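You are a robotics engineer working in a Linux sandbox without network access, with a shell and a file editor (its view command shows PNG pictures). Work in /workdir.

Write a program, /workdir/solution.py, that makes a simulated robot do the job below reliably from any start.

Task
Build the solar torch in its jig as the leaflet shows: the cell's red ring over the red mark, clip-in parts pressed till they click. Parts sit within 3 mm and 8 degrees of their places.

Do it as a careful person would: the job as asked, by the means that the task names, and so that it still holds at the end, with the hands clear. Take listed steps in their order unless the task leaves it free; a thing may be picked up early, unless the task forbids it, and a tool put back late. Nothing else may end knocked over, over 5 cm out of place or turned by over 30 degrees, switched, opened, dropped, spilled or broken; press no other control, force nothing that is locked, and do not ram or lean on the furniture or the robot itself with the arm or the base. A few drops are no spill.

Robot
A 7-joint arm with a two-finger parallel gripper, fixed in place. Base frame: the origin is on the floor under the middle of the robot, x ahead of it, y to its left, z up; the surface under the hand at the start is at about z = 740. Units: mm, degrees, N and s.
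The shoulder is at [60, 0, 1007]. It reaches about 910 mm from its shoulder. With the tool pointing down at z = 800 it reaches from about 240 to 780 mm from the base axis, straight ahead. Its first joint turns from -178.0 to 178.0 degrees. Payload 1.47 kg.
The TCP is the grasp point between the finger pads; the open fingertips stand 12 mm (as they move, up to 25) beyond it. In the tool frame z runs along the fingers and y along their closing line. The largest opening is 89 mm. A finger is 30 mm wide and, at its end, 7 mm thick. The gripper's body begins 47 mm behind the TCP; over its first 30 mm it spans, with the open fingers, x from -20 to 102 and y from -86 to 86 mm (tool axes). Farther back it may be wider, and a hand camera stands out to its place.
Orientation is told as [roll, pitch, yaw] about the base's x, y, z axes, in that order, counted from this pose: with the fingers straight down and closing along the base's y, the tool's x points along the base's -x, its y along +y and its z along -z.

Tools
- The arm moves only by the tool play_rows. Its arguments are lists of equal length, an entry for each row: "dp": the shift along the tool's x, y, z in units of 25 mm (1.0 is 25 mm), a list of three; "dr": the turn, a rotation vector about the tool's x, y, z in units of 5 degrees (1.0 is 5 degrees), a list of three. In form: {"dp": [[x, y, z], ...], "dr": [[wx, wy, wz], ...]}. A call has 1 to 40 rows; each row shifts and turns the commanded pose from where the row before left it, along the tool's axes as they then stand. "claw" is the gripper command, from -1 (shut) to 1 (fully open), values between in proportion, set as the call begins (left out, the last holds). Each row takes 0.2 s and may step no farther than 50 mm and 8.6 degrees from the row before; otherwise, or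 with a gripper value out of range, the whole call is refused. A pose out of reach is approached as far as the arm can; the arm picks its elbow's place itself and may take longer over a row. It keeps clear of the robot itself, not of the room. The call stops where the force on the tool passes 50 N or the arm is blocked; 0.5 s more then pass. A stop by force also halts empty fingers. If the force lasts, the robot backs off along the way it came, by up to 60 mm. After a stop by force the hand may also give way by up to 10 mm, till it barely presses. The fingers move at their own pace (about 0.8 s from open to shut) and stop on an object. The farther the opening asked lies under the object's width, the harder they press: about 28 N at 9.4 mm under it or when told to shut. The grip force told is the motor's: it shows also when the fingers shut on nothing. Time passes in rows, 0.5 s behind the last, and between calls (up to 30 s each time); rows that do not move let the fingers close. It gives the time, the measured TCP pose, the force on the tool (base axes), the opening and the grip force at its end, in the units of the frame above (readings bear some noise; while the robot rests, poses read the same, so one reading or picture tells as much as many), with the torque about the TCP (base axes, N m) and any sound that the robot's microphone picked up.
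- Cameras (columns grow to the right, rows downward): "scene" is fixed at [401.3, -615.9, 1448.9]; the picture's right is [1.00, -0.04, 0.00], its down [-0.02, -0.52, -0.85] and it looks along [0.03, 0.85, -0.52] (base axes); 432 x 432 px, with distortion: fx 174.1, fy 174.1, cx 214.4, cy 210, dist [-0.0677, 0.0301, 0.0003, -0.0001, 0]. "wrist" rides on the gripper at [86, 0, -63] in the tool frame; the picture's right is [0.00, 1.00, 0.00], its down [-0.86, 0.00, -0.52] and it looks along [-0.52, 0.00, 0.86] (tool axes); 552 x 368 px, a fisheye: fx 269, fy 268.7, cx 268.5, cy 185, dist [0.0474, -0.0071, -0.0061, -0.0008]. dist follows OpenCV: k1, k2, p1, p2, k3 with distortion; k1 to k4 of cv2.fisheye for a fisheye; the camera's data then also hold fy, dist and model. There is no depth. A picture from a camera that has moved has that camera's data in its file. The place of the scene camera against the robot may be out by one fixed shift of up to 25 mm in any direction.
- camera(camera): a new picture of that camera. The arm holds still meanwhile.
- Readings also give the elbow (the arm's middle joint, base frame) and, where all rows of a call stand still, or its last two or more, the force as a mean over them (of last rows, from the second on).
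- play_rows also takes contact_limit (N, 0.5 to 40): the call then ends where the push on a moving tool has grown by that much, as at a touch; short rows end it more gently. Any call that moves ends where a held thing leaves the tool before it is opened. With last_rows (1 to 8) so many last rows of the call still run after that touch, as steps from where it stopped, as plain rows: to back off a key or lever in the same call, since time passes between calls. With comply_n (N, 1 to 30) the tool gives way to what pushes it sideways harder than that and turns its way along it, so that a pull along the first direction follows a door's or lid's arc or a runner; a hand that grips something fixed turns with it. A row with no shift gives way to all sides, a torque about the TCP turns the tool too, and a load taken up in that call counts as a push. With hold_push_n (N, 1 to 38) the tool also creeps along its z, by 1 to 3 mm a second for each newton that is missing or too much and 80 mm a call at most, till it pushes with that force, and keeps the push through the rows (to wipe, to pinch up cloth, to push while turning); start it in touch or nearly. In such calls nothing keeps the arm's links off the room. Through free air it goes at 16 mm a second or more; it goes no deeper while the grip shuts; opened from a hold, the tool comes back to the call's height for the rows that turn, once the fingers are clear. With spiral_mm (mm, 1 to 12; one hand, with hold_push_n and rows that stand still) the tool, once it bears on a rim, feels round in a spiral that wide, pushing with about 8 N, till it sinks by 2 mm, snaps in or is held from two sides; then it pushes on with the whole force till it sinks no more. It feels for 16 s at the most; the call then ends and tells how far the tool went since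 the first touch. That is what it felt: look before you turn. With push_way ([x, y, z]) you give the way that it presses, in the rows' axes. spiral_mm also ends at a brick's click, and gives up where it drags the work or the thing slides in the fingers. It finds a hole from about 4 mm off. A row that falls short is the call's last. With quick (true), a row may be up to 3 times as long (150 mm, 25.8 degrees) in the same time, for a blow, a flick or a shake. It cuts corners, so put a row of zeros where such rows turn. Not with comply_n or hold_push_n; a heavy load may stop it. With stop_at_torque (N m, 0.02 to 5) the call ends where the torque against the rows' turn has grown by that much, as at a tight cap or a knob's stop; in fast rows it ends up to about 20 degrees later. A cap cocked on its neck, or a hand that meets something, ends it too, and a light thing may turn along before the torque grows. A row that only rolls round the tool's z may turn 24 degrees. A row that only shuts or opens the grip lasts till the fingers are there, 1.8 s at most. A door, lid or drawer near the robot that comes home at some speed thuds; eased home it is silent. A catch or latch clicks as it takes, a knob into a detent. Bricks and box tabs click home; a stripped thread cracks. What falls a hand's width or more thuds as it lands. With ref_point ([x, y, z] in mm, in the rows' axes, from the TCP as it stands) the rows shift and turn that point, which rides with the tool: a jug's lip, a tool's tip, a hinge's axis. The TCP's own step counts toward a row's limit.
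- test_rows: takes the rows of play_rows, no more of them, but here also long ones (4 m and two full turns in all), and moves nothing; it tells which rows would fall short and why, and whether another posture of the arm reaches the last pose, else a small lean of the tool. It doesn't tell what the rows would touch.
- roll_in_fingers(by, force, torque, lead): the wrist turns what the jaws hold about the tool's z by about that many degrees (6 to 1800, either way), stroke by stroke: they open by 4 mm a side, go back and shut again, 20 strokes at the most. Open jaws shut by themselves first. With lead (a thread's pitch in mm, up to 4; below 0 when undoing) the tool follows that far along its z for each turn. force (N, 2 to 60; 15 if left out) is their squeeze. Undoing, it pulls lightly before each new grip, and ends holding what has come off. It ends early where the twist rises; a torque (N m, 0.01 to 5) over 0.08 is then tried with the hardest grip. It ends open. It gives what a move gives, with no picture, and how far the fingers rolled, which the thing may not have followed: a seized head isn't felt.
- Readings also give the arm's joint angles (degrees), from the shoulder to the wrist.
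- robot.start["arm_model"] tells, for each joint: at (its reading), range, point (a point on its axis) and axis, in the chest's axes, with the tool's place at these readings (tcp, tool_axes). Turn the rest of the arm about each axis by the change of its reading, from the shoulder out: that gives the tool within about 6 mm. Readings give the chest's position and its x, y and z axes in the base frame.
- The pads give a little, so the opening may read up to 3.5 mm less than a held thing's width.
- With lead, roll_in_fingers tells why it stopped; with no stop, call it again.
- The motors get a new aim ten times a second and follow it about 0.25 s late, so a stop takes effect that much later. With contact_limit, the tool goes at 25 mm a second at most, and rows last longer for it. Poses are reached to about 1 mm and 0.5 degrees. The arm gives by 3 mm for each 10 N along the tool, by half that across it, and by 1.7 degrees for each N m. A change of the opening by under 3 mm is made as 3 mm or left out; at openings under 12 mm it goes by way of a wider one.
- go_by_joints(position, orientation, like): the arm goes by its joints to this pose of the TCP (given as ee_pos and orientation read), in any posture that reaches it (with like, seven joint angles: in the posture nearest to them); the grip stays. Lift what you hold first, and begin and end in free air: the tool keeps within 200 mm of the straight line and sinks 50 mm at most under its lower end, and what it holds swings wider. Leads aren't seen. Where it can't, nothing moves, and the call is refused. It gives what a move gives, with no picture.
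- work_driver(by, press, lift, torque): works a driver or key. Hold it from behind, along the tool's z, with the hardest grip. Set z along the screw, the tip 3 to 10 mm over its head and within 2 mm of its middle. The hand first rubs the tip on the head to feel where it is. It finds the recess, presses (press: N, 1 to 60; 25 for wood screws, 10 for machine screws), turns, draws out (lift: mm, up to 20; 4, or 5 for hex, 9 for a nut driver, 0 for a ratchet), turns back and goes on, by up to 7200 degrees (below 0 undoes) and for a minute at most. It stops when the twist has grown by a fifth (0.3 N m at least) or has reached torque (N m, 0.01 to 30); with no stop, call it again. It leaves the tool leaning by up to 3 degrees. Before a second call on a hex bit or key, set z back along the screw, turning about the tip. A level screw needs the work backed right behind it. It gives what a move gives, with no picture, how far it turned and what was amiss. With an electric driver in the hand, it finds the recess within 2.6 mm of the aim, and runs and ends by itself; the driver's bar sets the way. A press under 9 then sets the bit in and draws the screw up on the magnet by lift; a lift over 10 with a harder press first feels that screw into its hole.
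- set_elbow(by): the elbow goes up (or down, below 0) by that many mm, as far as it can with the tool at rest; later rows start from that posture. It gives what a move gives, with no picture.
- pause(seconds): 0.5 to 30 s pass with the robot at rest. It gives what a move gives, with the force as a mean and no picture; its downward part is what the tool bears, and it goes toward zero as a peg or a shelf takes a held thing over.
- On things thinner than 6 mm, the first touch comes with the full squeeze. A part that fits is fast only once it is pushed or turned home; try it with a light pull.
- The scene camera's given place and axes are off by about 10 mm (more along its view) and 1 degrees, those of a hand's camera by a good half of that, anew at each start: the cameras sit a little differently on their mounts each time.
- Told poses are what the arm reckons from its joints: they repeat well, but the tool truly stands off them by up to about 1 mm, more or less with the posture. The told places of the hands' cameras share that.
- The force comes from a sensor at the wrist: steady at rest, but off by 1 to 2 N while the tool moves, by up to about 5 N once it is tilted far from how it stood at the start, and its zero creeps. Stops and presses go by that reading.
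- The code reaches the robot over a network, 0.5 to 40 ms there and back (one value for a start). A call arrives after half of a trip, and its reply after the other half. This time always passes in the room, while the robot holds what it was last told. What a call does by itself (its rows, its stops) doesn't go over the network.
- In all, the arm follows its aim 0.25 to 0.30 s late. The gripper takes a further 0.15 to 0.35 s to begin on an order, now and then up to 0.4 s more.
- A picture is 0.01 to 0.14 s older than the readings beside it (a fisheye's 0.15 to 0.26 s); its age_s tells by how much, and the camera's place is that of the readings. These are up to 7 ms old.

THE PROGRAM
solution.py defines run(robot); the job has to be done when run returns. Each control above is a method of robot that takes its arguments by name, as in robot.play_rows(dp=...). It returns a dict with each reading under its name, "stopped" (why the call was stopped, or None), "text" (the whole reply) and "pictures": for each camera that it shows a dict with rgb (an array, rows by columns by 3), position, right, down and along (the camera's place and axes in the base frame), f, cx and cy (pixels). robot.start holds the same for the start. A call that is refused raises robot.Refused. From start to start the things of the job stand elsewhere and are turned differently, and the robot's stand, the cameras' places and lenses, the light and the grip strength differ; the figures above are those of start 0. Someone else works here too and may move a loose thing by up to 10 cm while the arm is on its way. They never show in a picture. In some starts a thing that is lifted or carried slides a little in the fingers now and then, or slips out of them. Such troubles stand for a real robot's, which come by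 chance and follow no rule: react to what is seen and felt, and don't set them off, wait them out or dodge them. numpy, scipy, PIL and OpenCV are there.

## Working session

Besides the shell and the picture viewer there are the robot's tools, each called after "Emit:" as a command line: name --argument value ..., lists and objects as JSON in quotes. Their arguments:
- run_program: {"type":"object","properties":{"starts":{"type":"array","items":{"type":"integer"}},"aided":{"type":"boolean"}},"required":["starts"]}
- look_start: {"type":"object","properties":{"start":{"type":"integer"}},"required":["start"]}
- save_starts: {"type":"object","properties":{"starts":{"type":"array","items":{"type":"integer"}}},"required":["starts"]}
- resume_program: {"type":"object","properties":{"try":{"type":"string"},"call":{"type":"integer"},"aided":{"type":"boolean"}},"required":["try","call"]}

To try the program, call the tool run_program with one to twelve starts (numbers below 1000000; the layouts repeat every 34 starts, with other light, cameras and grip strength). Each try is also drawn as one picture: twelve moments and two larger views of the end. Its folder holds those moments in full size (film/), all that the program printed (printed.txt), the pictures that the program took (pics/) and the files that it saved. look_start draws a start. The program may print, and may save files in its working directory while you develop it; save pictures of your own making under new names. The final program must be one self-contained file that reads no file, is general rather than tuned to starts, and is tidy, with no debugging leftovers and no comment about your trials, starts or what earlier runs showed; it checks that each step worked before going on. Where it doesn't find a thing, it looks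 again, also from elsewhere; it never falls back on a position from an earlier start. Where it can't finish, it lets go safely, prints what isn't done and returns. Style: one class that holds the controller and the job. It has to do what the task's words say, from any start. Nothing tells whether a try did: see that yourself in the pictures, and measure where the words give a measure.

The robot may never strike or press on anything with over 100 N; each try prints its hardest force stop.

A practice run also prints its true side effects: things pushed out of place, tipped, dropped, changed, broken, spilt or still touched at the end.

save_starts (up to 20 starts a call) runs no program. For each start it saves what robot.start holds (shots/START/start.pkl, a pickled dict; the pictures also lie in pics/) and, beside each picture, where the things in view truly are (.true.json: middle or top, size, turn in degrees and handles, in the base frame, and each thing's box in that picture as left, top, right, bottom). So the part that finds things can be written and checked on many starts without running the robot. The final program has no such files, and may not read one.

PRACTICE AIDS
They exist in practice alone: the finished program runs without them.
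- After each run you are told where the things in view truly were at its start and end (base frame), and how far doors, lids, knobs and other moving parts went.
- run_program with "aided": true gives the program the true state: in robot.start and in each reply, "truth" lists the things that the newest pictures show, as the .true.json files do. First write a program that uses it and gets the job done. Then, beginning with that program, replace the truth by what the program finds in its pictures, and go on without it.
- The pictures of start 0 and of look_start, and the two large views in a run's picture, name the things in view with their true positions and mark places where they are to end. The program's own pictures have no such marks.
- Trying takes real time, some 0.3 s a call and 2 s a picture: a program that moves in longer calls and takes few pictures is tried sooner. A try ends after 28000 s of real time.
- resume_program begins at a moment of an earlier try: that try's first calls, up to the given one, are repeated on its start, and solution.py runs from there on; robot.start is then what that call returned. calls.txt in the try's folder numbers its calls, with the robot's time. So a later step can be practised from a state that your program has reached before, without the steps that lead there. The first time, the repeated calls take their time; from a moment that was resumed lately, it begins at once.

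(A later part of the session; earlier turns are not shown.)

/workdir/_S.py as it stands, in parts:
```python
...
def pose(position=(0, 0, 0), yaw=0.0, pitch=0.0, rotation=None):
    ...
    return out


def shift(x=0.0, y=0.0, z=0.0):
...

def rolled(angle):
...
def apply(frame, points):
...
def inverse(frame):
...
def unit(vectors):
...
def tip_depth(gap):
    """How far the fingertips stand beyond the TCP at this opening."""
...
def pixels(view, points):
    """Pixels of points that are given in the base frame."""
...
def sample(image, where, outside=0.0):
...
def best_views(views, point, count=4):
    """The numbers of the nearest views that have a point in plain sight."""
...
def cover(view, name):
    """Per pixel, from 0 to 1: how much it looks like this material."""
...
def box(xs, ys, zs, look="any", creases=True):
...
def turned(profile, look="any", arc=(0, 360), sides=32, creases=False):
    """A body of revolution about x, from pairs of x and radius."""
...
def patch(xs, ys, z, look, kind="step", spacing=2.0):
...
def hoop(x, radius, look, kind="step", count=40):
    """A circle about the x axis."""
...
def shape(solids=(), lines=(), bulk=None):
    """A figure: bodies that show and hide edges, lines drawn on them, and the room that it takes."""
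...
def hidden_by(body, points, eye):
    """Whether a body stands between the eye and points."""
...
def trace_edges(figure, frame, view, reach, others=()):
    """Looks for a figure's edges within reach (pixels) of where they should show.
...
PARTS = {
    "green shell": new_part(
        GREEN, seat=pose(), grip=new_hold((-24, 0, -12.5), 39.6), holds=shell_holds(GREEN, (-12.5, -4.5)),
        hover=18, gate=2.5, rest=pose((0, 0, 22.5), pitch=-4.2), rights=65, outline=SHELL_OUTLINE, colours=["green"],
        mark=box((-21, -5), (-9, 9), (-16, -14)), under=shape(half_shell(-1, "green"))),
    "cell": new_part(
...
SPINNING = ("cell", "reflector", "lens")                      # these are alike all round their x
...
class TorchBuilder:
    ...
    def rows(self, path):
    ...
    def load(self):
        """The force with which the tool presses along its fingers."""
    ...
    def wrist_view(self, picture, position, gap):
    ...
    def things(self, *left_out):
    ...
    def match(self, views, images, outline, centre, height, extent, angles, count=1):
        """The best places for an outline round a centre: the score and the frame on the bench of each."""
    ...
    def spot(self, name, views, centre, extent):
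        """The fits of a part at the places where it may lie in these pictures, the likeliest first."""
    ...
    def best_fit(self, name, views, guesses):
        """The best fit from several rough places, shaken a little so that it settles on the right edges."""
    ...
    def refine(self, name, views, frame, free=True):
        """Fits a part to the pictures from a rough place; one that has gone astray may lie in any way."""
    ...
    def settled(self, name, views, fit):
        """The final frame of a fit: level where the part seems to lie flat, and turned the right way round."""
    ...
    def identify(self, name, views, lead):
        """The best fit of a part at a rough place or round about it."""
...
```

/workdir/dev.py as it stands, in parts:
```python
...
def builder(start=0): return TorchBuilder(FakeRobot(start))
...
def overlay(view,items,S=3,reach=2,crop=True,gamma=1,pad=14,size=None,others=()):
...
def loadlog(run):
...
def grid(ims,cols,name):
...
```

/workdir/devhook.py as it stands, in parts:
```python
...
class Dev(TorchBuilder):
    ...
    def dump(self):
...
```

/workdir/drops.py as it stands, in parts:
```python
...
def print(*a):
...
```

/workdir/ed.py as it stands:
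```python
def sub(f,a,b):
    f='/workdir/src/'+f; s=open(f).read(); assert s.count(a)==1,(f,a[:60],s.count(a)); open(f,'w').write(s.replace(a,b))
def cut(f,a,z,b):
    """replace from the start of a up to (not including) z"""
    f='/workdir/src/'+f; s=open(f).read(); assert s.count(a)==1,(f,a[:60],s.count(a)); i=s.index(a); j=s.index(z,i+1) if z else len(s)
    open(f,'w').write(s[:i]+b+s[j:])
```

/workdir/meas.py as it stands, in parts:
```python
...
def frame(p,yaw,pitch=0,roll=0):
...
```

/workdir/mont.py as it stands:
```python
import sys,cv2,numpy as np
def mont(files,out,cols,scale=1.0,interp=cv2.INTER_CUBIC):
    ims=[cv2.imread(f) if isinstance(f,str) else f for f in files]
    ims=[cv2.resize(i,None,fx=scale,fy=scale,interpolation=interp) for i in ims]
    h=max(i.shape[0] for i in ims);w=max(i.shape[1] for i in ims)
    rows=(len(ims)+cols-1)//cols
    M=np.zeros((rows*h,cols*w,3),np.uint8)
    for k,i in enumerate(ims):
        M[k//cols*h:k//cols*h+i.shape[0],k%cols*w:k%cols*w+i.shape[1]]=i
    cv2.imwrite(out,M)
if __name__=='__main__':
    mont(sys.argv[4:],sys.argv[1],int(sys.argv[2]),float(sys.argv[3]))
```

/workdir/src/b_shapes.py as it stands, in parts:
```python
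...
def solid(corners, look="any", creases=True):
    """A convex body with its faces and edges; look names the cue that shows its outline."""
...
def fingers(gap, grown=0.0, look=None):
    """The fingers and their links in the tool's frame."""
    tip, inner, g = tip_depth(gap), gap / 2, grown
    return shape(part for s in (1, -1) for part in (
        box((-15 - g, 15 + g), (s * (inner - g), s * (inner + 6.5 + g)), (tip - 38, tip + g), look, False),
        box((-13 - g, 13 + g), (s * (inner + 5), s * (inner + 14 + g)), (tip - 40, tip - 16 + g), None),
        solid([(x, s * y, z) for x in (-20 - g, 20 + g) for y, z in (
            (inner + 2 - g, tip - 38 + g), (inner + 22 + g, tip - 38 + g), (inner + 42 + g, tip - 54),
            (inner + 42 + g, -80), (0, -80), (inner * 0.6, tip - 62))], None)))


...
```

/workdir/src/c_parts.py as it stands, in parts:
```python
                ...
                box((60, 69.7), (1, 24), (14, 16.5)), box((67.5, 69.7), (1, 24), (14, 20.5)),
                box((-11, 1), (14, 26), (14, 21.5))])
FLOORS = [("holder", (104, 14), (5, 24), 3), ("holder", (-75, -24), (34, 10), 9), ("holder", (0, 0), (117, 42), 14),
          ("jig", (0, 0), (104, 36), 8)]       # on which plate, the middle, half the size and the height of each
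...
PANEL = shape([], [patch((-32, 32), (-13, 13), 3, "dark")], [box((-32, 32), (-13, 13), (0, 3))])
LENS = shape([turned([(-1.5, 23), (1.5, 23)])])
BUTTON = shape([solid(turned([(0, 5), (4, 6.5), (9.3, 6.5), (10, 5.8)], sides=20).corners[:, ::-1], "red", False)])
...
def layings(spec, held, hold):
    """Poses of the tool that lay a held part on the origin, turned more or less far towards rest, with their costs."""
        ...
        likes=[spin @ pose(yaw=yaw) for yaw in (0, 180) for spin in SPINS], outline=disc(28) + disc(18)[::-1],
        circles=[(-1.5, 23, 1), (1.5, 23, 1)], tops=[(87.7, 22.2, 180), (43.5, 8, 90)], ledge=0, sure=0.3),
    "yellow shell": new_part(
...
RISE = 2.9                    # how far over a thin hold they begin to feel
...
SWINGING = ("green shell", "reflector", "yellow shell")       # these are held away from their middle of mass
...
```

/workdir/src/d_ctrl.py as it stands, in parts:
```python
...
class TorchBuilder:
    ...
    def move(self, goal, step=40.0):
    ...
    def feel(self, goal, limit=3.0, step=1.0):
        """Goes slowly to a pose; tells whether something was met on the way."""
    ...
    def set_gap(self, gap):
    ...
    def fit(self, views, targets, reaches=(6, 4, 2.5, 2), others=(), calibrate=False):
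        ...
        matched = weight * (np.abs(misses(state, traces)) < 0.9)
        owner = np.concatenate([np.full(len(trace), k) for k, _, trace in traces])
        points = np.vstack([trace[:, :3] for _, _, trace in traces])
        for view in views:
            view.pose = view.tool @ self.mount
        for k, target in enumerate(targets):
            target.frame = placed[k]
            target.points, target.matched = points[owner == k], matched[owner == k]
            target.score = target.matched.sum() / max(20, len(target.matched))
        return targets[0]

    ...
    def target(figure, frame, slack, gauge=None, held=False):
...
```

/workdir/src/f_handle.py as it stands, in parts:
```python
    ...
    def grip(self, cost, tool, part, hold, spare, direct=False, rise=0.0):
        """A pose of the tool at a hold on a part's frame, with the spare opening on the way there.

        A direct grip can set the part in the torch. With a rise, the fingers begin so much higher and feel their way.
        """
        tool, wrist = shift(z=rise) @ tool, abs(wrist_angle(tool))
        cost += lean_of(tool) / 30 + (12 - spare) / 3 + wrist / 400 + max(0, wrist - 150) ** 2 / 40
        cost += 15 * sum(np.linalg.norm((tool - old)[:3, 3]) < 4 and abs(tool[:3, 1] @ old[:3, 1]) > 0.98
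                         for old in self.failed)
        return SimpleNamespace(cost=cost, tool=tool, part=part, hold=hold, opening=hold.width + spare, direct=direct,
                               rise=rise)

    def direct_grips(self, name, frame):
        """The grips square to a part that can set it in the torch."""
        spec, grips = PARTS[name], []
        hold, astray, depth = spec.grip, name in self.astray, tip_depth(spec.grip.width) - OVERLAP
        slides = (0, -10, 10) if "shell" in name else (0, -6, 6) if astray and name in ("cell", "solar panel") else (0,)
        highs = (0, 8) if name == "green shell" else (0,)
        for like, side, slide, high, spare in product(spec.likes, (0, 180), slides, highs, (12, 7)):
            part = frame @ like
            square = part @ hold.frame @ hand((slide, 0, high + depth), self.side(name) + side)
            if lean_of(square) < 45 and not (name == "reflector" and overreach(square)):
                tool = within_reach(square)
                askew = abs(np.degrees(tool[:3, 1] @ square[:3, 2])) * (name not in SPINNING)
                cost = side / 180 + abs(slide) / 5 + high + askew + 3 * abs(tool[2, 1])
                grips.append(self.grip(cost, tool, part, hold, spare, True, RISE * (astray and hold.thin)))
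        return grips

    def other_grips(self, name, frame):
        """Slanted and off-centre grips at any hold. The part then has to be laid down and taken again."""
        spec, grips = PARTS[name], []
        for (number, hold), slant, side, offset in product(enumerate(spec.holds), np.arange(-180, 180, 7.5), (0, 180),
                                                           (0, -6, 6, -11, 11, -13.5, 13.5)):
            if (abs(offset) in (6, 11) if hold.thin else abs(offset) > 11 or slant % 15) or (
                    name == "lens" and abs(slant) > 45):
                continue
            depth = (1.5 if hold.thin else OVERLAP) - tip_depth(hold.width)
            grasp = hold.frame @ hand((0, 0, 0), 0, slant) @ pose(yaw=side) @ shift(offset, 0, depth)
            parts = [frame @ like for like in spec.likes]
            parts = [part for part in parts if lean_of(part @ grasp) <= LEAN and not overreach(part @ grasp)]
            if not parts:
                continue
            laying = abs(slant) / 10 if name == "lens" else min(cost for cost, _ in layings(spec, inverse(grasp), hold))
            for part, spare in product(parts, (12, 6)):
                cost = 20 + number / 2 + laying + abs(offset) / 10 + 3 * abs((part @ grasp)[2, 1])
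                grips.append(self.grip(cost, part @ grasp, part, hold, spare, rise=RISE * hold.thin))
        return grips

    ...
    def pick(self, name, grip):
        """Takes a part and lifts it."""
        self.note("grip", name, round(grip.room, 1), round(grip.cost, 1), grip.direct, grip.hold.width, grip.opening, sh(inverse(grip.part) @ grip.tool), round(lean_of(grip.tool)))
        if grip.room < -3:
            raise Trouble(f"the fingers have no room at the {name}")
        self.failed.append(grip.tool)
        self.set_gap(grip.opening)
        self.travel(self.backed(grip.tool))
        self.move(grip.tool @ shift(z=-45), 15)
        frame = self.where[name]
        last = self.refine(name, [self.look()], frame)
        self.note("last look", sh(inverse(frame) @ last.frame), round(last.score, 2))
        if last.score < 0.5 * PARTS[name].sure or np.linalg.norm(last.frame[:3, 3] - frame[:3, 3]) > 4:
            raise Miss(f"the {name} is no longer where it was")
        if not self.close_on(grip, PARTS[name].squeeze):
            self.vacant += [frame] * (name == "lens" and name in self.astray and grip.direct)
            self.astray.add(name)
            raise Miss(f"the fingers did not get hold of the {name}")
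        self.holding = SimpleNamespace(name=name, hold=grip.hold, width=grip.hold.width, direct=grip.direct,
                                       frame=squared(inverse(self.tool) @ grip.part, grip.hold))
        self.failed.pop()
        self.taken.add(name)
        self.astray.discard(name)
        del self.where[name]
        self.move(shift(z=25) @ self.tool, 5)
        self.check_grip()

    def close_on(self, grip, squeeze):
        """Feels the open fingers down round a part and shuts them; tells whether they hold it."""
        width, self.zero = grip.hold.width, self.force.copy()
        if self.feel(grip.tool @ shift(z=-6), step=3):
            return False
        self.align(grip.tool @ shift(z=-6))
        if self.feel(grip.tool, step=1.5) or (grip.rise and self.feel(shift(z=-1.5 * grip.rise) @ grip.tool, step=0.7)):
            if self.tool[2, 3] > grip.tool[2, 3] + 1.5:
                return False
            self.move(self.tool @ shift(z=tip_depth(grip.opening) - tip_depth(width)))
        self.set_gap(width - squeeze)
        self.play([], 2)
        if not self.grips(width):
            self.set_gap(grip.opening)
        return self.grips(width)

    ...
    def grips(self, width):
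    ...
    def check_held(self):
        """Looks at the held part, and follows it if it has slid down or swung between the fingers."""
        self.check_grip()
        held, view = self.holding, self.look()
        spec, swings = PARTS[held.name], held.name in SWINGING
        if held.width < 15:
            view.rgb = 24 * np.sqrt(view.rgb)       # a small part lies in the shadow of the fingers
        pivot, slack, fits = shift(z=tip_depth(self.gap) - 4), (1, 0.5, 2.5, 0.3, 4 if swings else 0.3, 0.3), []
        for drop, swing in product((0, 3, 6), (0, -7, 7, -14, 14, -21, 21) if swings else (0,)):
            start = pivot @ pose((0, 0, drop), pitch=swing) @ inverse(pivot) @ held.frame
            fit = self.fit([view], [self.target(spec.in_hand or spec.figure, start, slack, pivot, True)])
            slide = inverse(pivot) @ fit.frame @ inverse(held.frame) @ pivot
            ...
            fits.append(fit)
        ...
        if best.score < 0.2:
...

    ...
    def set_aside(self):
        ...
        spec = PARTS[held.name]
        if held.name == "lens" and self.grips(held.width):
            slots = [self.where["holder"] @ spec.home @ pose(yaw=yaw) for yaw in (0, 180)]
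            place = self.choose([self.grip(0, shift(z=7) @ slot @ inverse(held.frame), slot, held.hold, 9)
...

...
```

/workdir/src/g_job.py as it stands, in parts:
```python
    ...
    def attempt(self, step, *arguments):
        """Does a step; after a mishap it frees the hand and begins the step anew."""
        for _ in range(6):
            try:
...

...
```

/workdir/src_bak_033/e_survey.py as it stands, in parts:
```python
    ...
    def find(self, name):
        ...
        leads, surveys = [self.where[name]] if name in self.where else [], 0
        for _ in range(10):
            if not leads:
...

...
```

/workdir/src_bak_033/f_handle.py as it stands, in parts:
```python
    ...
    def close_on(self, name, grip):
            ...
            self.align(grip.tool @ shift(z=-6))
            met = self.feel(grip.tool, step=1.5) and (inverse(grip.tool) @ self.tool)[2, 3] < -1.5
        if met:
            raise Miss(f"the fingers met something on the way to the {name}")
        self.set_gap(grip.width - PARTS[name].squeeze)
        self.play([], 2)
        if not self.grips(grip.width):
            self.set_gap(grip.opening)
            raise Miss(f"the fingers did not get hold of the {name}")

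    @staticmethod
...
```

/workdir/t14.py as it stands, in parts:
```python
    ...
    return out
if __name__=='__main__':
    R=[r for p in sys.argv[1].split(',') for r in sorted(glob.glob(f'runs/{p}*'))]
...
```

```bash
cd /workdir && mkdir -p bench && cat > mkbench.py <<'EOF'
# collects three-view looks at stray parts, with the truth, into bench/
import re,collections
from dev import *
TN={'green shell':'green torch shell','cell':'torch cell','switch board':'switch board','reflector':'reflector cup','lens':'torch lens','yellow shell':'yellow torch shell','solar panel':'narrow solar panel','push button':'push button'}
C=collections.Counter()
for r in [r for p in sys.argv[1].split(',') for r in sorted(glob.glob(f'runs/{p}*'))]:
    if not os.path.exists(r+'/log.pkl'): continue
    d=pickle.load(open(r+'/log.pkl','rb')); L=d['log']; marks=sorted(d['marks'].values(),key=lambda m:m[0]); seen=collections.Counter(); prev=None; trouble=set(); gone={x.split('GIVEUP ')[1][:6] for x in d['notes'] if 'GIVEUP' in x}
    cur=None
    for t in d['notes']:
        g=re.match(r'\d+ grip ([a-z ]+?) -?\d',t)
        if g: cur=g[1]
        if '!!' in t and cur: trouble.add(cur)
        m=re.match(r'(\d+) looked (.*) ([\d.]+) \((\S+) (\S+) (\S+) y(\S+) p(\S+) r(\S+)\)',t)
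        if not m: continue
        n,name=int(m[1]),m[2]; old=prev; prev=m
        c=[l for l in L if n-7<=l['n']<=n and l['tag'].startswith('view_of')][-3:] if False else [l for l in L if l['n']<=n][-3:]
        if name not in trouble or len(c)<3 or not all(l['tag'].startswith('view_of') for l in c) or n-c[0]['n']>8 or not [s for k,s in marks if k<=n]: continue
        st=[s for k,s in marks if k<=n][-1]
        T=[x for l in c for x in l['truth'] or [] if x['name']==TN[name]]
        b=builder(0); b.__dict__.update(st); V=[b.wrist_view(l['pic'],l['pos'],l['gap']) for l in c]
        aim=np.mean([v.pose[:3,3]+80*unit(v.pose[:3,2]*[1,1,0]) for v in V],0)
        lead=pose((*aim[:2],b.table))@PARTS[name].rest
        if old and old[2]==name:
            v=[float(x) for x in old.groups()[3:]]; f=b.jig@pose(v[:3],v[3],v[4])@rolled(v[5])
            if np.linalg.norm((f[:3,3]-aim)[:2])<14 and np.isfinite(f).all(): lead=f
        far=np.linalg.norm((np.array(T[0]['centre'])-aim)[:2]) if T else 999
        key=(name,tuple(np.round(np.array(T[0]['centre'])/4)) if T else None,far<25, far<25 or tuple(np.round(aim[:2]/40)))
        seen[key]+=1
        if seen[key]>1: continue
        st={k:v for k,v in st.items() if k in('where','done','mount','jig','torch','table','taken','clutter','bare','cells')}
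        st['where'].pop(name,None)
        pickle.dump(dict(name=name,state=st,pics=[(l['pic'],l['pos'],l['gap']) for l in c],lead=lead,truth=T[0] if T else None,far=far,score=float(m[3])),open(f'bench/{name.split()[0]}_{r[5:8]}_{r[14:]}_{n}.pkl','wb'))
        C[name,'near' if far<25 else 'far' if far<150 else 'out']+=1
    del d,L
print(sorted(C.items()))
EOF
python3 mkbench.py 033,037; python3 mkbench.py 049,050,051,052,054; python3 mkbench.py 055; du -sh bench; ls bench | wc -l
```

```text
[(('cell', 'far'), 6), (('cell', 'near'), 9), (('green shell', 'far'), 11), (('green shell', 'near'), 13), (('lens', 'far'), 7), (('lens', 'near'), 5), (('lens', 'out'), 12), (('push button', 'far'), 2), (('push button', 'near'), 4), (('reflector', 'far'), 4), (('reflector', 'near'), 8), (('solar panel', 'far'), 6), (('solar panel', 'near'), 3), (('solar panel', 'out'), 2), (('switch board', 'far'), 9), (('switch board', 'near'), 8), (('yellow shell', 'far'), 5), (('yellow shell', 'near'), 8)]
[(('cell', 'far'), 1), (('cell', 'near'), 5), (('cell', 'out'), 1), (('green shell', 'far'), 1), (('green shell', 'near'), 1), (('lens', 'near'), 1), (('push button', 'far'), 3), (('push button', 'near'), 4), (('push button', 'out'), 2), (('reflector', 'far'), 5), (('reflector', 'near'), 11), (('solar panel', 'near'), 7), (('switch board', 'far'), 5), (('switch board', 'near'), 5), (('yellow shell', 'far'), 2), (('yellow shell', 'near'), 6)]
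[(('cell', 'far'), 3), (('cell', 'near'), 9), (('green shell', 'far'), 8), (('green shell', 'near'), 9), (('lens', 'far'), 9), (('lens', 'near'), 19), (('lens', 'out'), 6), (('push button', 'far'), 5), (('push button', 'near'), 11), (('push button', 'out'), 1), (('reflector', 'far'), 7), (('reflector', 'near'), 12), (('reflector', 'out'), 1), (('solar panel', 'far'), 12), (('solar panel', 'near'), 12), (('solar panel', 'out'), 7), (('switch board', 'far'), 13), (('switch board', 'near'), 6), (('yellow shell', 'far'), 4), (('yellow shell', 'near'), 7)]
821M	bench
343
```

```bash
cd /workdir && cat > bench.py <<'EOF'
# bench.py PREFIX[,PREFIX] [-v] : identify on the logged looks; prints the wrong ones and a summary; pictures in v/a.png
import re,time,collections
from dev import *
from multiprocessing import Pool
def load(f):
    e=pickle.load(open(f,'rb')); b=builder(0); b.__dict__.update(e['state']); b.astray={e['name']}; b.vacant=[]
    return e,b,[b.wrist_view(*p) for p in e['pics']]
def one(f):
    e,b,V=load(f); name,T=e['name'],e['truth']; spec=PARTS[name]; t0=time.time()
    fit=b.identify(name,V,e['lead']); off=np.linalg.norm((fit.frame-e['lead'])[:2,3]); F=b.settled(name,V,fit)
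    cs=np.vstack([x.corners for x in spec.figure.bulk]); mid=apply(F,(cs.max(0)+cs.min(0))/2)
    err=np.linalg.norm(mid-np.array(T['centre'])-[0,0,b.table-740]) if T else 999
    if 'shell' in name and T: err=max(0,err-(6 if name[0]=='g' else 5))
    tilt=np.degrees(np.arccos(np.clip(F[2,2],-1,1))); terr=0
    if T and name not in SPINNING: terr=abs(tilt-T['tilt'])
    good=err<3 and terr<12
    if e['far']<25: verdict='ok' if good and fit.score>=spec.sure else 'LOW' if good else 'WRONG' if off<=25 and fit.score>=spec.sure else 'ASTRAY' if err>25 else 'poor'
    else: verdict='led' if err<25 and fit.score>.7*spec.sure else 'FALSE' if off<=25 and fit.score>=spec.sure else 'misled' if off>25 and fit.score>.7*spec.sure else 'none'
    q=apply(inverse(b.jig),mid).round().astype(int)
    txt=f"{f[6:-4]} {verdict} s{fit.score:.2f} e{err:.1f} tilt {tilt:.0f}/{T and T['tilt']} at {q} far {e['far']:.0f}"
    fig=spec.under if F[2,2]<0 and spec.under else spec.figure
    im=overlay(V[best_views(V,mid,1)[0] if best_views(V,mid,1) else 1],[(fig,F)],3,gamma=.8,size=(210,210),pad=25); cv2.putText(im,f[6:-4].split('_',1)[1]+' '+verdict,(2,12),0,.42,(255,255,255),1,cv2.LINE_AA)
    return name,verdict,txt,im,time.time()-t0,fit.score
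if __name__=='__main__':
    F=[f for p in sys.argv[1].split(',') for f in sorted(glob.glob(f'bench/{p}*'))]
    res=Pool(2,maxtasksperchild=10).map(one,F,1); quiet=() if '-v' in sys.argv else ('ok','led','none','misled')
    for r in res:
        if r[1] not in quiet: print(r[2])
    for name in dict.fromkeys(r[0] for r in res):
        R=[r for r in res if r[0]==name]; ok=sorted(r[5] for r in R if r[1]=='ok')
        print(name,dict(collections.Counter(r[1] for r in R)),'ok scores',np.round(ok[:3]+ok[len(ok)//2:][:1],2),'%.1fs'%np.mean([r[4] for r in R]))
    ims=[r[3] for r in res if r[1] not in quiet]
    if ims: grid(ims[:30],6,'a')
EOF
time python3 bench.py solar,switch,lens
```

```text
solar_055_170_706 WRONG s0.61 e10.4 tilt 6/0 at [-47 117  11] far 6
solar_055_173_1040 WRONG s0.79 e3.6 tilt 3/0 at [-57  87  13] far 4
solar_055_173_937 FALSE s0.58 e147.6 tilt 102/180 at [80 58 19] far 146
solar_055_173_951 ASTRAY s0.66 e136.8 tilt 103/180 at [37 29 83] far 15
solar_055_173_984 poor s0.53 e1.7 tilt 177/0 at [-60  81  14] far 16
solar_055_179_799 LOW s0.47 e1.5 tilt 7/0 at [-85 180   0] far 1
solar_055_182_699 WRONG s0.73 e1.0 tilt 180/0 at [-68 136  16] far 2
switch_033_25_173 poor s0.51 e9.0 tilt 11/18 at [14  4 58] far 6
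switch_051_146_206 ASTRAY s0.43 e101.4 tilt 1/62 at [-77  12  12] far 23
switch_055_185_320 ASTRAY s0.55 e127.0 tilt 0/57 at [63  0 12] far 16
lens_033_28_362 FALSE s0.38 e103.6 tilt 0/25 at [-22  31  33] far 116
lens_033_8_342 FALSE s0.36 e250.7 tilt 28/116 at [268  69  27] far 239
lens_033_8_384 FALSE s0.54 e197.0 tilt 11/116 at [-31  54  20] far 193
lens_037_37_624 FALSE s0.32 e185.1 tilt 18/115 at [-30  45  27] far 186
lens_037_43_913 FALSE s0.57 e65.4 tilt 2/79 at [75  0 39] far 57
lens_037_45_350 ASTRAY s0.60 e136.3 tilt 30/5 at [58 67 71] far 12
lens_055_170_514 ASTRAY s0.68 e181.8 tilt 41/172 at [-61 118  28] far 1
lens_055_176_336 poor s0.29 e17.3 tilt 1/99 at [101 155  22] far 25
lens_055_176_397 poor s0.24 e11.4 tilt 5/90 at [ 96 156  26] far 9
lens_055_176_774 ASTRAY s0.89 e183.7 tilt 44/38 at [-66 119  27] far 1
lens_055_176_792 FALSE s0.65 e108.4 tilt 89/38 at [-22  19  -2] far 105
lens_055_176_804 FALSE s0.35 e157.8 tilt 25/38 at [ 95 158  29] far 163
lens_055_179_651 WRONG s0.67 e3.6 tilt 3/83 at [106 136  23] far 2
lens_055_182_571 ASTRAY s0.44 e107.2 tilt 24/83 at [68 50 26] far 3
solar panel {'led': 14, 'ok': 16, 'none': 5, 'misled': 7, 'WRONG': 3, 'FALSE': 1, 'ASTRAY': 1, 'poor': 1, 'LOW': 1} ok scores [0.57 0.62 0.63 0.69] 5.7s
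switch board {'poor': 1, 'led': 19, 'ok': 16, 'none': 2, 'ASTRAY': 2, 'misled': 6} ok scores [0.68 0.78 0.82 0.89] 7.3s
lens {'ok': 18, 'misled': 13, 'FALSE': 7, 'none': 7, 'led': 7, 'ASTRAY': 4, 'poor': 2, 'WRONG': 1} ok scores [0.5  0.51 0.57 0.71] 3.5s
real	6m56.821s
user	13m13.947s
sys	0m24.092s
```

View /workdir/v/a.png

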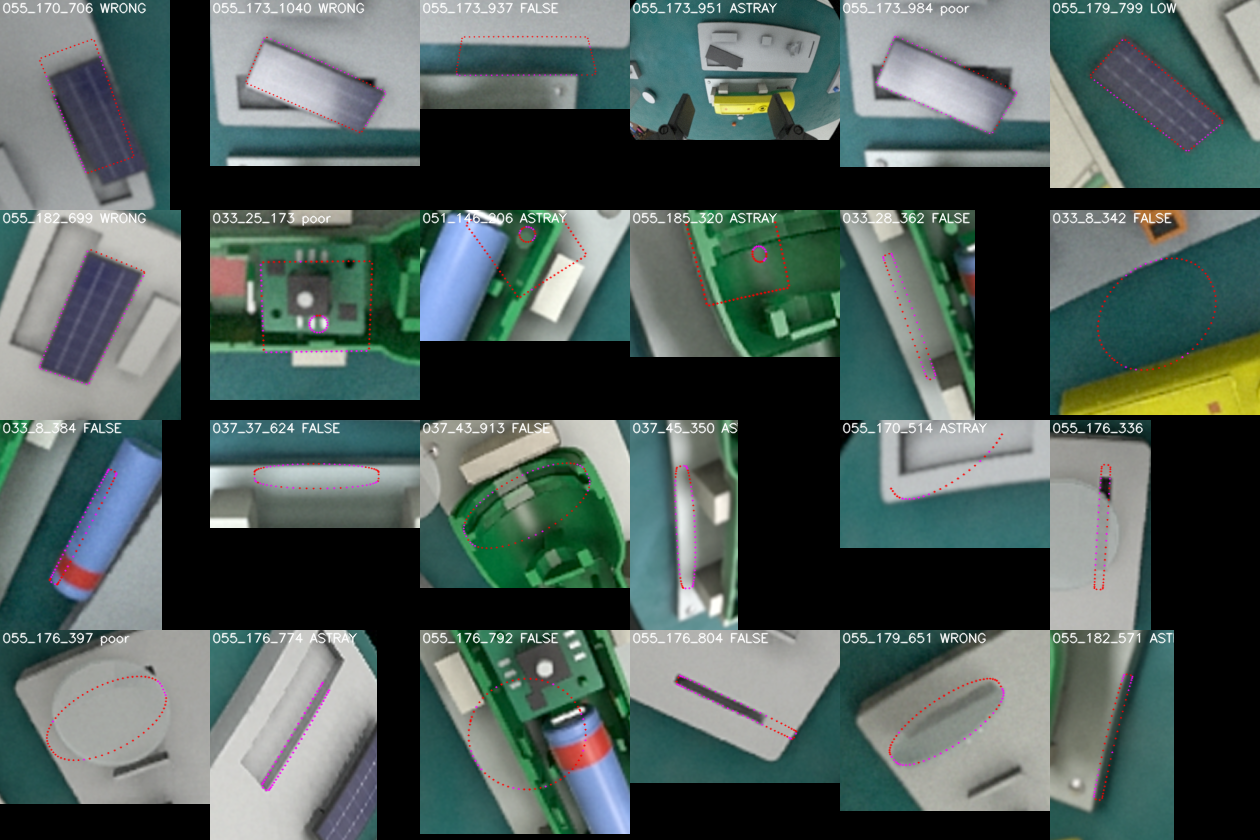

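```bash
cd /workdir && cat > t22.py <<'EOF'
from dev import *
b,vs=loadlog('runs/055_start176'); d=pickle.load(open('runs/055_start176/log.pkl','rb'))
V=[v for v,l in zip(vs,d['log']) if 935<=l['n']<=943 and l['tag'].startswith(('view','pick'))]
H=b.where['holder']
fig=shape([box((-95,-55),(16.5,27.5),(14,22))]); 
for name,f,par in (('ped',lambda p:shape([box(p[:2],p[2:4],(14,22))]),[-95,-55,16.5,27.5]),('pocket',lambda p:shape([],[patch(p[:2],p[2:4],14,'any')]),[-108,-42,-34,-14])):
    par=np.array(par,float)
    def sc(p):
        t=np.vstack([np.column_stack([(lambda t:((pixels(v,apply(H,t[:,:3]))-t[:,3:5])*t[:,5:7]).sum(1))(t),t[:,7]]) for v in V for t in [trace_edges(f(p),H,v,3,[(v.hand,v.tool)])]])
        return (t[:,1]*np.exp(-t[:,0]**2/1.5)).mean()
    for it in range(3):
        for k in range(4):
            c=[par+np.eye(4)[k]*s for s in np.arange(-4,4.1,.5)/(1+it)]; par=max(c,key=sc)
    print(name,par,sc(par))
EOF
python3 t22.py
```

```text
ped [-94.5  -54.75  15.25  29.25] 0.7381871747442532
pocket [-108.5   -40.67  -35.25  -13.25] 0.6917053890738482
```

```bash
cd /workdir && python3 bench.py lens -v | grep -v -e misled -e none -e FALSE | cut -c1-100; python3 - <<'EOF'
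import pickle,glob
for f in ['lens_054_158_226','lens_055_170_462','lens_055_176_732','lens_055_179_651']:
    for g in glob.glob(f'/workdir/bench/{f}*'): print(f,pickle.load(open(g,'rb'))['truth'])
EOF
```

```text
lens_033_28_350 ok s0.67 e1.9 tilt 2/25 at [76  0 39] far 3
lens_033_4_335 ok s0.72 e0.8 tilt 2/46 at [78  0 49] far 4
lens_033_8_336 led s0.80 e1.1 tilt 0/116 at [ 71 223  23] far 122
lens_037_35_325 led s0.68 e0.9 tilt 56/115 at [84 87 13] far 25
lens_037_35_331 ok s0.67 e1.0 tilt 55/115 at [84 87 11] far 1
lens_037_37_545 led s0.84 e0.2 tilt 62/115 at [144 104  11] far 78
lens_037_43_907 ok s0.86 e0.6 tilt 74/79 at [96 53  6] far 16
lens_037_45_350 ASTRAY s0.60 e136.3 tilt 30/5 at [58 67 71] far 12
lens_054_158_226 ok s0.71 e2.1 tilt 0/9 at [104 144  24] far 0
lens_055_170_412 led s0.68 e1.4 tilt 64/114 at [137 138  11] far 37
lens_055_170_418 ok s0.68 e1.8 tilt 66/114 at [136 138  11] far 1
lens_055_170_462 ok s0.50 e2.7 tilt 11/176 at [115 142  24] far 2
lens_055_170_514 ASTRAY s0.68 e181.8 tilt 41/172 at [-61 118  28] far 1
lens_055_173_591 led s0.48 e2.9 tilt 0/4 at [118 116  24] far 48
lens_055_173_597 ok s0.57 e2.9 tilt 1/4 at [118 116  23] far 2
lens_055_173_642 ok s0.69 e0.8 tilt 2/13 at [75  1 39] far 1
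lens_055_176_336 poor s0.29 e17.3 tilt 1/99 at [101 155  22] far 25
lens_055_176_397 poor s0.24 e11.4 tilt 5/90 at [ 96 156  26] far 9
lens_055_176_486 ok s0.51 e1.8 tilt 79/90 at [ 90 162  18] far 7
lens_055_176_534 led s0.46 e5.4 tilt 81/90 at [ 93 163  20] far 81
lens_055_176_650 ok s0.84 e1.1 tilt 86/90 at [   0 -113    0] far 0
lens_055_176_732 ok s0.60 e2.1 tilt 4/30 at [103 154  24] far 2
lens_055_176_774 ASTRAY s0.89 e183.7 tilt 44/38 at [-66 119  27] far 1
lens_055_179_402 ok s0.79 e1.8 tilt 79/99 at [93 58 11] far 11
lens_055_179_518 ok s0.85 e1.1 tilt 87/90 at [  -4 -113    0] far 3
lens_055_179_603 led s0.76 e2.0 tilt 63/87 at [129 136  10] far 27
lens_055_179_609 ok s0.79 e1.9 tilt 62/87 at [129 136  11] far 2
lens_055_179_651 WRONG s0.67 e3.6 tilt 3/83 at [106 136  23] far 2
lens_055_182_464 ok s0.69 e2.5 tilt 84/90 at [ 74 107  14] far 25
lens_055_182_571 ASTRAY s0.44 e107.2 tilt 24/83 at [68 50 26] far 3
lens_055_185_773 ok s0.83 e1.8 tilt 83/79 at [97 57  4] far 13
lens_055_185_838 ok s0.86 e1.1 tilt 87/90 at [95 63  0] far 6
lens_054_158_226 {'name': 'torch lens', 'centre': [751.0, 25.0, 766.0], 'size': [3.0, 46.0, 46.0], 'yaw': -88.0, 'tilt': 9, 'foot_top_z': [740.0, 792.0]}
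lens_055_170_462 {'name': 'torch lens', 'centre': [748.0, -139.0, 766.0], 'size': [3.0, 46.0, 46.0], 'yaw': 83.0, 'tilt': 176, 'foot_top_z': [743.0, 789.0]}
lens_055_176_732 {'name': 'torch lens', 'centre': [711.0, -124.0, 766.0], 'size': [3.0, 46.0, 46.0], 'yaw': 87.0, 'tilt': 30, 'foot_top_z': [735.0, 797.0]}
lens_055_179_651 {'name': 'torch lens', 'centre': [692.0, -29.0, 766.0], 'size': [3.0, 46.0, 46.0], 'yaw': -84.0, 'tilt': 83, 'foot_top_z': [740.0, 791.0]}
```

```bash
cd /workdir && cat > t23.py <<'EOF'
from bench import *
C=[]
for k in '054_158_226 055_170_462 055_173_597 055_173_642 055_176_732 055_179_651 055_176_650 055_179_518 055_182_464 055_185_838 055_179_609 055_170_418 033_4_335 033_28_350'.split():
    e,b,V=load(f'bench/lens_{k}.pkl'); f=b.best_fit('lens',V,[e['lead']]+[x.frame for x in b.spot('lens',V,pose(e['lead'][:3,3]),(40,40))[:1]]+[b.where['holder']@PARTS['lens'].home,b.torch@PARTS['lens'].seat]).frame
    P=np.array(e['truth']['centre'])+[0,0,b.table-740]
    if np.linalg.norm(f[:3,3]-P)<6: f[:3,3]=P; C.append((b,V,f,P))
print(len(C))
for prof in ([(-1.5,23),(1.5,23)],[(-1.5,22.5),(1.5,22.5)],[(-1.5,22),(1.5,22)],[(-.7,22.5),(.7,22.5)],[(-.7,23),(.7,23)],[(-1.5,21.5),(-.7,22.7),(.7,22.7),(1.5,21.5)],[(-1,22.2),(1,22.2)]):
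    PARTS['lens'].figure=shape([turned(prof)]); R=[b.refine('lens',V,f) for b,V,f,P in C]
    print(prof,np.round(np.mean([r.score for r in R]),3),np.round([r.frame[2,3]-c[3][2] for r,c in zip(R,C)],1))
EOF
python3 t23.py
```

```text
13
[(-1.5, 23), (1.5, 23)] 0.674 [-1.7 -2.2 -2.5 -0.9 -1.6 -3.4 -0.7 -0.9 -2.2 -0.6 -0.4 -0.4 -1.3]
[(-1.5, 22.5), (1.5, 22.5)] 0.725 [-0.9 -1.4 -1.8 -0.2 -1.  -2.8  0.4  0.  -1.2  0.4 -0.4 -0.2 -0.4]
[(-1.5, 22), (1.5, 22)] 0.62 [-0.4 -0.6 -1.3  0.1 -0.5 -2.2  1.2  0.8 -0.3  1.1  0.4  0.   0.1]
[(-0.7, 22.5), (0.7, 22.5)] 0.711 [-0.9 -0.1 -0.9 -0.3 -0.2 -1.2  1.   0.6 -0.1  0.8  0.2  0.4  0.4]
[(-0.7, 23), (0.7, 23)] 0.719 [-1.  -0.9 -1.4  0.2 -0.8 -1.8  0.2 -0.1 -1.4  0.2 -0.   0.2  0.1]
[(-1.5, 21.5), (-0.7, 22.7), (0.7, 22.7), (1.5, 21.5)] 0.738 [-0.3 -0.4 -0.9  0.4 -0.4 -1.8  0.7  0.3 -0.7  0.6 -0.1  0.3  0.3]
[(-1, 22.2), (1, 22.2)] 0.65 [ 0.3 -0.1 -1.  -0.3 -0.1 -1.5  1.3  0.9 -0.2  1.2  0.7  0.3  0.6]
```

```bash
cd /workdir && python3 - <<'EOF'
from ed import *
# F1
sub('b_shapes.py','''        box((-13 - g, 13 + g), (s * (inner + 5), s * (inner + 14 + g)), (tip - 40, tip - 16 + g), None),
''','''        solid([(x, s * (inner + y), tip - z) for x in (-13 - g, 13 + g) for y, z in (
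            (5, 0.5 - g), (7 + g, 0.5 - g), (14 + g, 16 - g), (14 + g, 40), (5, 40))], None),
''')
# F2
sub('c_parts.py','''                box((-11, 1), (14, 26), (14, 21.5))])
''','''                box((-11, 1), (14, 26), (14, 21.5)), box((-95, -55), (15, 29), (14, 21.5)),
                box((-108.5, -41), (-35, -13), (9, 14)), box((102, 106), (-5, 33), (3, 14))])      # two are pockets
''')
sub('c_parts.py','''LENS = shape([turned([(-1.5, 23), (1.5, 23)])])''','''LENS = shape([turned([(-1.5, 21.5), (-0.7, 22.7), (0.7, 22.7), (1.5, 21.5)])], bulk=[turned([(-1.5, 23), (1.5, 23)])])''')
sub('c_parts.py','''circles=[(-1.5, 23, 1), (1.5, 23, 1)]''','''circles=[(-0.7, 22.7, 1), (0.7, 22.7, 1)]''')
# F3
sub('f_handle.py','''        cost += 15 * sum(np.linalg.norm((tool - old)[:3, 3]) < 4 and abs(tool[:3, 1] @ old[:3, 1]) > 0.98
                         for old in self.failed)
''','''        cost += sum(np.interp(np.linalg.norm((tool - old)[:3, 3]), (3, 15, 25), (15, 11, 0))
                    for old in self.failed if abs(tool[:3, 1] @ old[:3, 1]) > 0.95)
''')
sub('f_handle.py','''        self.failed.pop()
''','''        self.failed.clear()
''')
# F4
cut('f_handle.py','''        if self.feel(grip.tool, step=1.5) or (grip.rise''','''        self.set_gap(width - squeeze)''','''        met = self.feel(grip.tool, step=1.5)
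        if met and self.tool[2, 3] > grip.tool[2, 3] + 1.5:
            return False
        if met or grip.rise:
            sweep = tip_depth(width) - tip_depth(grip.opening)      # the fingertips reach further as they shut
            if not met:
                self.feel(shift(z=-1.5 * grip.rise) @ grip.tool @ shift(z=sweep), step=0.7)
            self.move(self.tool @ shift(z=-sweep))
''')
# F6
sub('f_handle.py','''                    name == "lens" and abs(slant) > 45):
''','''                    name == "lens" and abs(slant) > 45 and abs(slant) != 90):
''')
sub('f_handle.py','''            laying = abs(slant) / 10 if name == "lens" else min(cost for cost, _ in layings(spec, inverse(grasp), hold))
''','''            if name == "lens":      # held square to its face it can't go into its slot, but only to a freer place
                laying = 40 / (1 + len(self.failed)) ** 2 if abs(slant) == 90 else abs(slant) / 10
            else:
                laying = min(cost for cost, _ in layings(spec, inverse(grasp), hold))
''')
sub('f_handle.py','''        if held.name == "lens" and self.grips(held.width):
''','''        if held.name == "lens" and self.grips(held.width) and abs(held.frame[2, 0]) < 0.85:
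''')
sub('f_handle.py','''held.name in SWINGING
''','''held.name in SWINGING or not held.direct
''')
sub('f_handle.py','''        highs = (0, 8) if name == "green shell" else (0,)
''','''        highs = (0, 8) if name == "green shell" else (RISE / 2,) if astray and name == "lens" else (0,)
''')
# F7
sub('f_handle.py','''        if last.score < 0.5 * PARTS[name].sure or np.linalg.norm(last.frame[:3, 3] - frame[:3, 3]) > 4:
''','''        if max(last.score, last.share) < 0.5 * PARTS[name].sure or np.linalg.norm((last.frame - frame)[:3, 3]) > 4:
''')
sub('d_ctrl.py','''            target.score = target.matched.sum() / max(20, len(target.matched))
''','''            target.score = target.share = target.matched.sum() / max(20, len(target.matched))
            target.per_view = np.split(target.matched, np.cumsum([len(t) for j, _, t in traces if j == k])[:-1])
''')
# F8
sub('g_job.py','for _ in range(6):','for _ in range(10):')
EOF
cat > cand.py <<'EOF'
# all candidate fits of the bench cases with per-view shares -> cand_NAME.pk
from bench import *
def cands(f):
    e,b,V=load(f); name,T=e['name'],e['truth']; spec=PARTS[name]; lead=e['lead']; guesses=[lead]
    nests=[shift(z=z)@b.torch@spec.seat for z in (0,4,8)]+([b.where['holder']@spec.home] if spec.home is not None else [])
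    guesses+=[n for n in nests if np.linalg.norm((n-lead)[:2,3])<60]
    fits=[b.best_fit(name,V,guesses)]+b.spot(name,V,pose(lead[:3,3]),(150,150)); out=[]
    cs=np.vstack([x.corners for x in spec.figure.bulk])
    for t in fits:
        mid=apply(t.frame,(cs.max(0)+cs.min(0))/2); err=np.linalg.norm(mid-np.array(T['centre'])-[0,0,b.table-740]) if T else 999
        out.append(dict(f=f[6:-4],err=err,score=t.score,share=t.share,pv=[(p.sum(),len(p)) for p in t.per_view],off=np.linalg.norm((t.frame-lead)[:2,3]),frame=t.frame,at=apply(inverse(b.jig),mid).round(),tilt=T and T['tilt']))
    return out
if __name__=='__main__':
    for p in sys.argv[1].split(','):
        res=Pool(2,maxtasksperchild=10).map(cands,sorted(glob.glob(f'bench/{p}*')),1); pickle.dump(sum(res,[]),open(f'cand_{p}.pk','wb'))
EOF
cat > cs.py <<'EOF'
import pickle,sys,numpy as np
C=pickle.load(open(f'cand_{sys.argv[1]}.pk','rb')); lim=float(sys.argv[2]); seen=set()
for lab,test in (('TRUE',lambda c:c['err']<3.5),('FALSE',lambda c:c['err']>12 and c['score']>lim)):
    print(lab)
    for c in sorted(filter(test,C),key=lambda c:c['score']*(1 if lab=='TRUE' else -1)):
        k=(c['f'],tuple((c['at']/8).round()))
        if k in seen: continue
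        seen.add(k)
        if sum(1 for s in seen)>(16 if lab=='TRUE' else 46): break
        print(' ',c['f'].split('_',1)[1],'%.2f'%c['score'],'off %.0f'%c['off'],c['at'].astype(int),' '.join('%.2f/%d'%(s/max(n,1),n) for s,n in c['pv']))
EOF
time python3 cand.py lens; python3 cs.py lens 0.3
```

```text
TRUE
  055_182_464 0.52 off 24 [ 75 106  17] 0.36/66 0.53/66 0.66/66
  055_182_571 0.52 off 3 [102 153  24] 0.92/47 0.15/43 0.45/47
  055_173_591 0.54 off 49 [118 115  26] 0.68/49 0.44/46 0.48/49
  055_170_462 0.55 off 2 [116 142  26] 0.60/49 0.36/49 0.69/46
  055_170_514 0.59 off 1 [77  0 44] 0.44/70 0.77/68 0.57/68
  055_176_732 0.63 off 2 [102 154  26] 0.76/46 0.55/46 0.56/49
  055_173_597 0.63 off 1 [118 116  25] 0.75/47 0.42/43 0.71/48
  037_45_350 0.65 off 1 [128 175  23] 0.72/46 0.77/44 0.45/46
  055_170_418 0.69 off 0 [137 138  12] 0.65/66 0.71/64 0.72/66
  055_173_642 0.70 off 1 [75  1 40] 0.60/68 0.81/64 0.71/70
  055_170_412 0.74 off 37 [138 137  12] 0.69/66 0.84/66 0.68/68
  033_4_335 0.74 off 4 [78  0 49] 0.58/70 0.86/64 0.79/68
  055_179_651 0.74 off 1 [106 136  24] 0.82/47 0.68/42 0.72/44
  055_176_397 0.75 off 8 [ 91 156  15] 0.73/36 0.76/46 0.78/39
  054_158_226 0.76 off 1 [104 144  26] 0.84/48 0.88/43 0.58/48
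  055_176_774 0.76 off 1 [75  1 44] 0.63/68 0.98/65 0.69/70
FALSE
  055_176_792 0.67 off 131 [-78 152  28] 0.72/58 0.59/34
  055_170_532 0.67 off 13 [-26  20   0] 0.86/7 0.42/12 1.00/5
  055_176_498 0.61 off 142 [147 248  42] 0.31/62 0.93/60
  033_8_378 0.60 off 38 [-27  53  18] 0.70/63 0.37/66 0.77/62
  037_43_913 0.60 off 0 [75  1 38] 0.41/70 0.78/66 0.62/70
  033_8_378 0.60 off 43 [-34  52  22] 0.73/62 0.36/66 0.72/62
  033_8_330 0.60 off 111 [-23  50  23] 0.81/66 0.41/68 0.58/64
  033_8_378 0.60 off 36 [-25  52  21] 0.35/66 0.67/62 0.77/66
  033_8_384 0.59 off 8 [-31  54  21] 0.39/66 0.60/66 0.78/62
  055_176_498 0.58 off 75 [-51 198  21] 0.59/59 0.79/62 0.39/70
  033_28_362 0.58 off 114 [-71 157  34] 0.32/19 0.76/66 0.40/38
  055_176_492 0.58 off 109 [ 42 206  30] 0.32/50 0.78/64
  055_176_498 0.58 off 152 [157 241  18] 0.64/63 0.53/60
  055_176_498 0.56 off 52 [ -1 195  22] 0.83/62 0.59/64 0.31/70
  055_170_532 0.55 off 120 [-62 146  35] 0.25/20 0.65/66
  055_185_773 0.55 off 56 [76  0 41] 0.50/70 0.52/66 0.65/68
  033_8_348 0.55 off 168 [-19  47  25] 0.75/66 0.31/70 0.61/62
  037_43_907 0.54 off 46 [76  1 40] 0.64/70 0.52/58 0.47/70
  055_176_650 0.53 off 93 [-27 -23  28] 0.37/47 0.63/66 0.55/62
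  055_176_732 0.53 off 108 [74 51 30] 0.63/58 0.56/66 0.41/70
  055_176_397 0.53 off 124 [143 260  20] 0.37/29 0.71/62 0.38/46
  033_8_384 0.53 off 1 [-24  54  20] 0.70/66 0.35/66 0.52/62
  037_45_350 0.52 off 117 [78 69 74] 0.60/66 0.45/68
  037_43_907 0.52 off 101 [-20  40  29] 0.73/62 0.31/64
  033_28_386 0.52 off 140 [-75 156  31] 0.25/24 0.71/62 0.44/66
  055_179_402 0.52 off 74 [18 41 33] 0.84/66 0.35/68 0.37/66
  055_176_498 0.52 off 3 [  8 249  66] 0.38/68 0.87/66 0.31/68
  054_158_226 0.51 off 100 [78 47 19] 0.63/66 0.62/62 0.31/70
  055_176_409 0.50 off 59 [ 83 191  19] 0.59/66 0.62/62 0.30/70
real	1m30.376s
user	2m49.400s
sys	0m8.437s
```

```bash
cd /workdir && cat > t24.py <<'EOF'
from bench import *
C=pickle.load(open('cand_lens.pk','rb')); rows=[]; seen=set(); cur=None
pts=np.vstack([hoop(0,r,None,count=n).points for r,n in ((20,24),(13,12))])
for c in C:
    k=(c['f'],tuple((c['at']/8).round()))
    if k in seen or not(c['err']<3.5 or c['err']>12 and c['score']>.35): continue
    seen.add(k)
    if cur!=c['f']: e,b,V=load(f"bench/{c['f']}.pkl"); cur=c['f']
    P=apply(c['frame'],pts); sh=[]
    for v in V:
        keep=sample(v.clear,pixels(v,P))>.9
        for fig,fr in b.things('lens'):
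            for body in fig.bulk: keep&=~hidden_by(body,apply(inverse(fr),P),apply(inverse(fr),v.pose[:3,3]))
        face=abs(unit(v.pose[:3,3]-c['frame'][:3,3])@c['frame'][:3,0])
        sh.append((sample(cover(v,'grey'),pixels(v,P))[keep].sum(),keep.sum(),face))
    rows.append((c['err']<3.5,c,np.array(sh)))
pickle.dump(rows,open('t24.pk','wb'))
for lab in (1,0):
    R=[(r[2][:,0].sum()/max(1,r[2][:,1].sum()),r) for r in rows if r[0]==lab]; R.sort(key=lambda r:r[0] if lab else -r[0]**3*r[1][1]['score']); print(lab,len(R))
    for s,(_,c,sh) in R[:10 if lab else 22]: print(' ',c['f'][5:],'%.2f grey %.2f'%(c['score'],s),c['at'].astype(int),' '.join('%.2f/%d/%.1f'%(a/max(n,1),n,f) for a,n,f in sh))
EOF
python3 t24.py
```

```text
1 29
  033_8_336 0.86 grey 0.69 [ 71 222  22] 0.53/5/0.4 0.30/13/0.2 0.85/36/0.2
  055_173_642 0.70 grey 0.94 [75  1 40] 0.88/18/0.5 0.95/18/0.0 1.00/18/0.4
  033_4_335 0.74 grey 0.96 [78  0 49] 0.98/22/0.4 0.98/26/0.0 0.93/26/0.5
  055_170_514 0.59 grey 0.98 [77  0 44] 1.00/18/0.3 0.97/22/0.1 0.97/22/0.5
  033_28_350 0.80 grey 1.00 [77 -1 40] 1.00/14/0.4 1.00/18/0.1 1.00/18/0.5
  055_176_774 0.76 grey 1.00 [75  1 44] 1.00/16/0.5 1.00/22/0.1 1.00/22/0.4
  037_35_325 0.87 grey 1.00 [84 87 12] 1.00/36/0.8 1.00/36/0.5 1.00/36/0.8
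  037_35_331 0.88 grey 1.00 [84 87 12] 1.00/36/0.9 1.00/36/0.5 1.00/36/0.9
  037_37_545 0.90 grey 1.00 [144 104  11] 1.00/36/0.5 1.00/36/0.7 1.00/36/0.8
  037_43_907 0.96 grey 1.00 [96 53  7] 1.00/36/0.8 1.00/36/1.0 1.00/36/0.9
0 65
  055_176_792 0.67 grey 0.94 [-78 152  28] 0.94/34/0.0 0.00/0/0.5 1.00/3/0.0
  055_176_397 0.53 grey 1.00 [143 260  20] 1.00/11/0.6 1.00/11/0.4 1.00/36/0.0
  055_176_498 0.61 grey 0.94 [147 248  42] 1.00/36/0.1 0.87/36/0.1 0.00/0/0.4
  055_176_650 0.53 grey 0.97 [-27 -23  28] 0.95/36/0.0 1.00/22/0.6 0.98/36/0.0
  037_35_331 0.47 grey 1.00 [105 223  35] 0.00/0/0.6 0.00/0/0.5 1.00/36/0.0
  033_28_362 0.58 grey 0.93 [-71 157  34] 0.90/30/0.0 1.00/6/0.6 1.00/6/0.1
  055_176_528 0.47 grey 0.99 [148 234  23] 1.00/26/0.4 0.00/0/0.3 0.99/36/0.0
  033_28_386 0.52 grey 0.95 [-75 156  31] 1.00/36/0.0 1.00/10/0.5 0.89/36/0.1
  055_176_498 0.58 grey 0.92 [157 241  18] 0.83/36/0.0 1.00/36/0.1 0.00/0/0.3
  033_28_380 0.44 grey 1.00 [-29  45  34] 1.00/36/0.0 1.00/36/0.4 1.00/36/0.1
  055_179_402 0.41 grey 1.00 [-50  40  25] 0.00/0/0.5 1.00/36/0.0 0.00/0/0.4
  055_173_597 0.47 grey 0.95 [275 115  49] 0.00/0/0.0 0.89/36/0.5 1.00/36/0.0
  055_179_518 0.45 grey 0.95 [-26 -23  30] 0.95/36/0.0 0.99/23/0.6 0.93/36/0.0
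  055_176_498 0.52 grey 0.91 [  8 249  66] 0.87/36/0.5 1.00/36/0.0 0.85/36/0.5
  055_173_642 0.44 grey 0.95 [-48 105  35] 0.91/36/0.0 1.00/34/0.4 0.95/36/0.0
  033_8_378 0.37 grey 1.00 [-64 121  32] 1.00/36/0.2 1.00/36/0.5 1.00/36/0.0
  055_170_412 0.40 grey 0.96 [114 143  25] 1.00/26/0.4 0.89/26/0.0 1.00/26/0.4
  055_176_804 0.36 grey 0.99 [ 96 160  25] 1.00/26/0.0 0.98/26/0.4 1.00/26/0.8
  033_8_330 0.38 grey 0.97 [-65 120  29] 1.00/34/0.0 1.00/28/0.5 0.91/34/0.1
  055_176_804 0.41 grey 0.87 [133 231  37] 1.00/36/0.1 0.61/36/0.1 1.00/36/0.7
  055_182_571 0.35 grey 0.89 [69 45 19] 0.84/31/0.0 0.98/31/0.5 0.86/31/0.0
  055_176_732 0.38 grey 0.87 [134 230  36] 1.00/33/0.0 0.61/36/0.0 1.00/36/0.7
```

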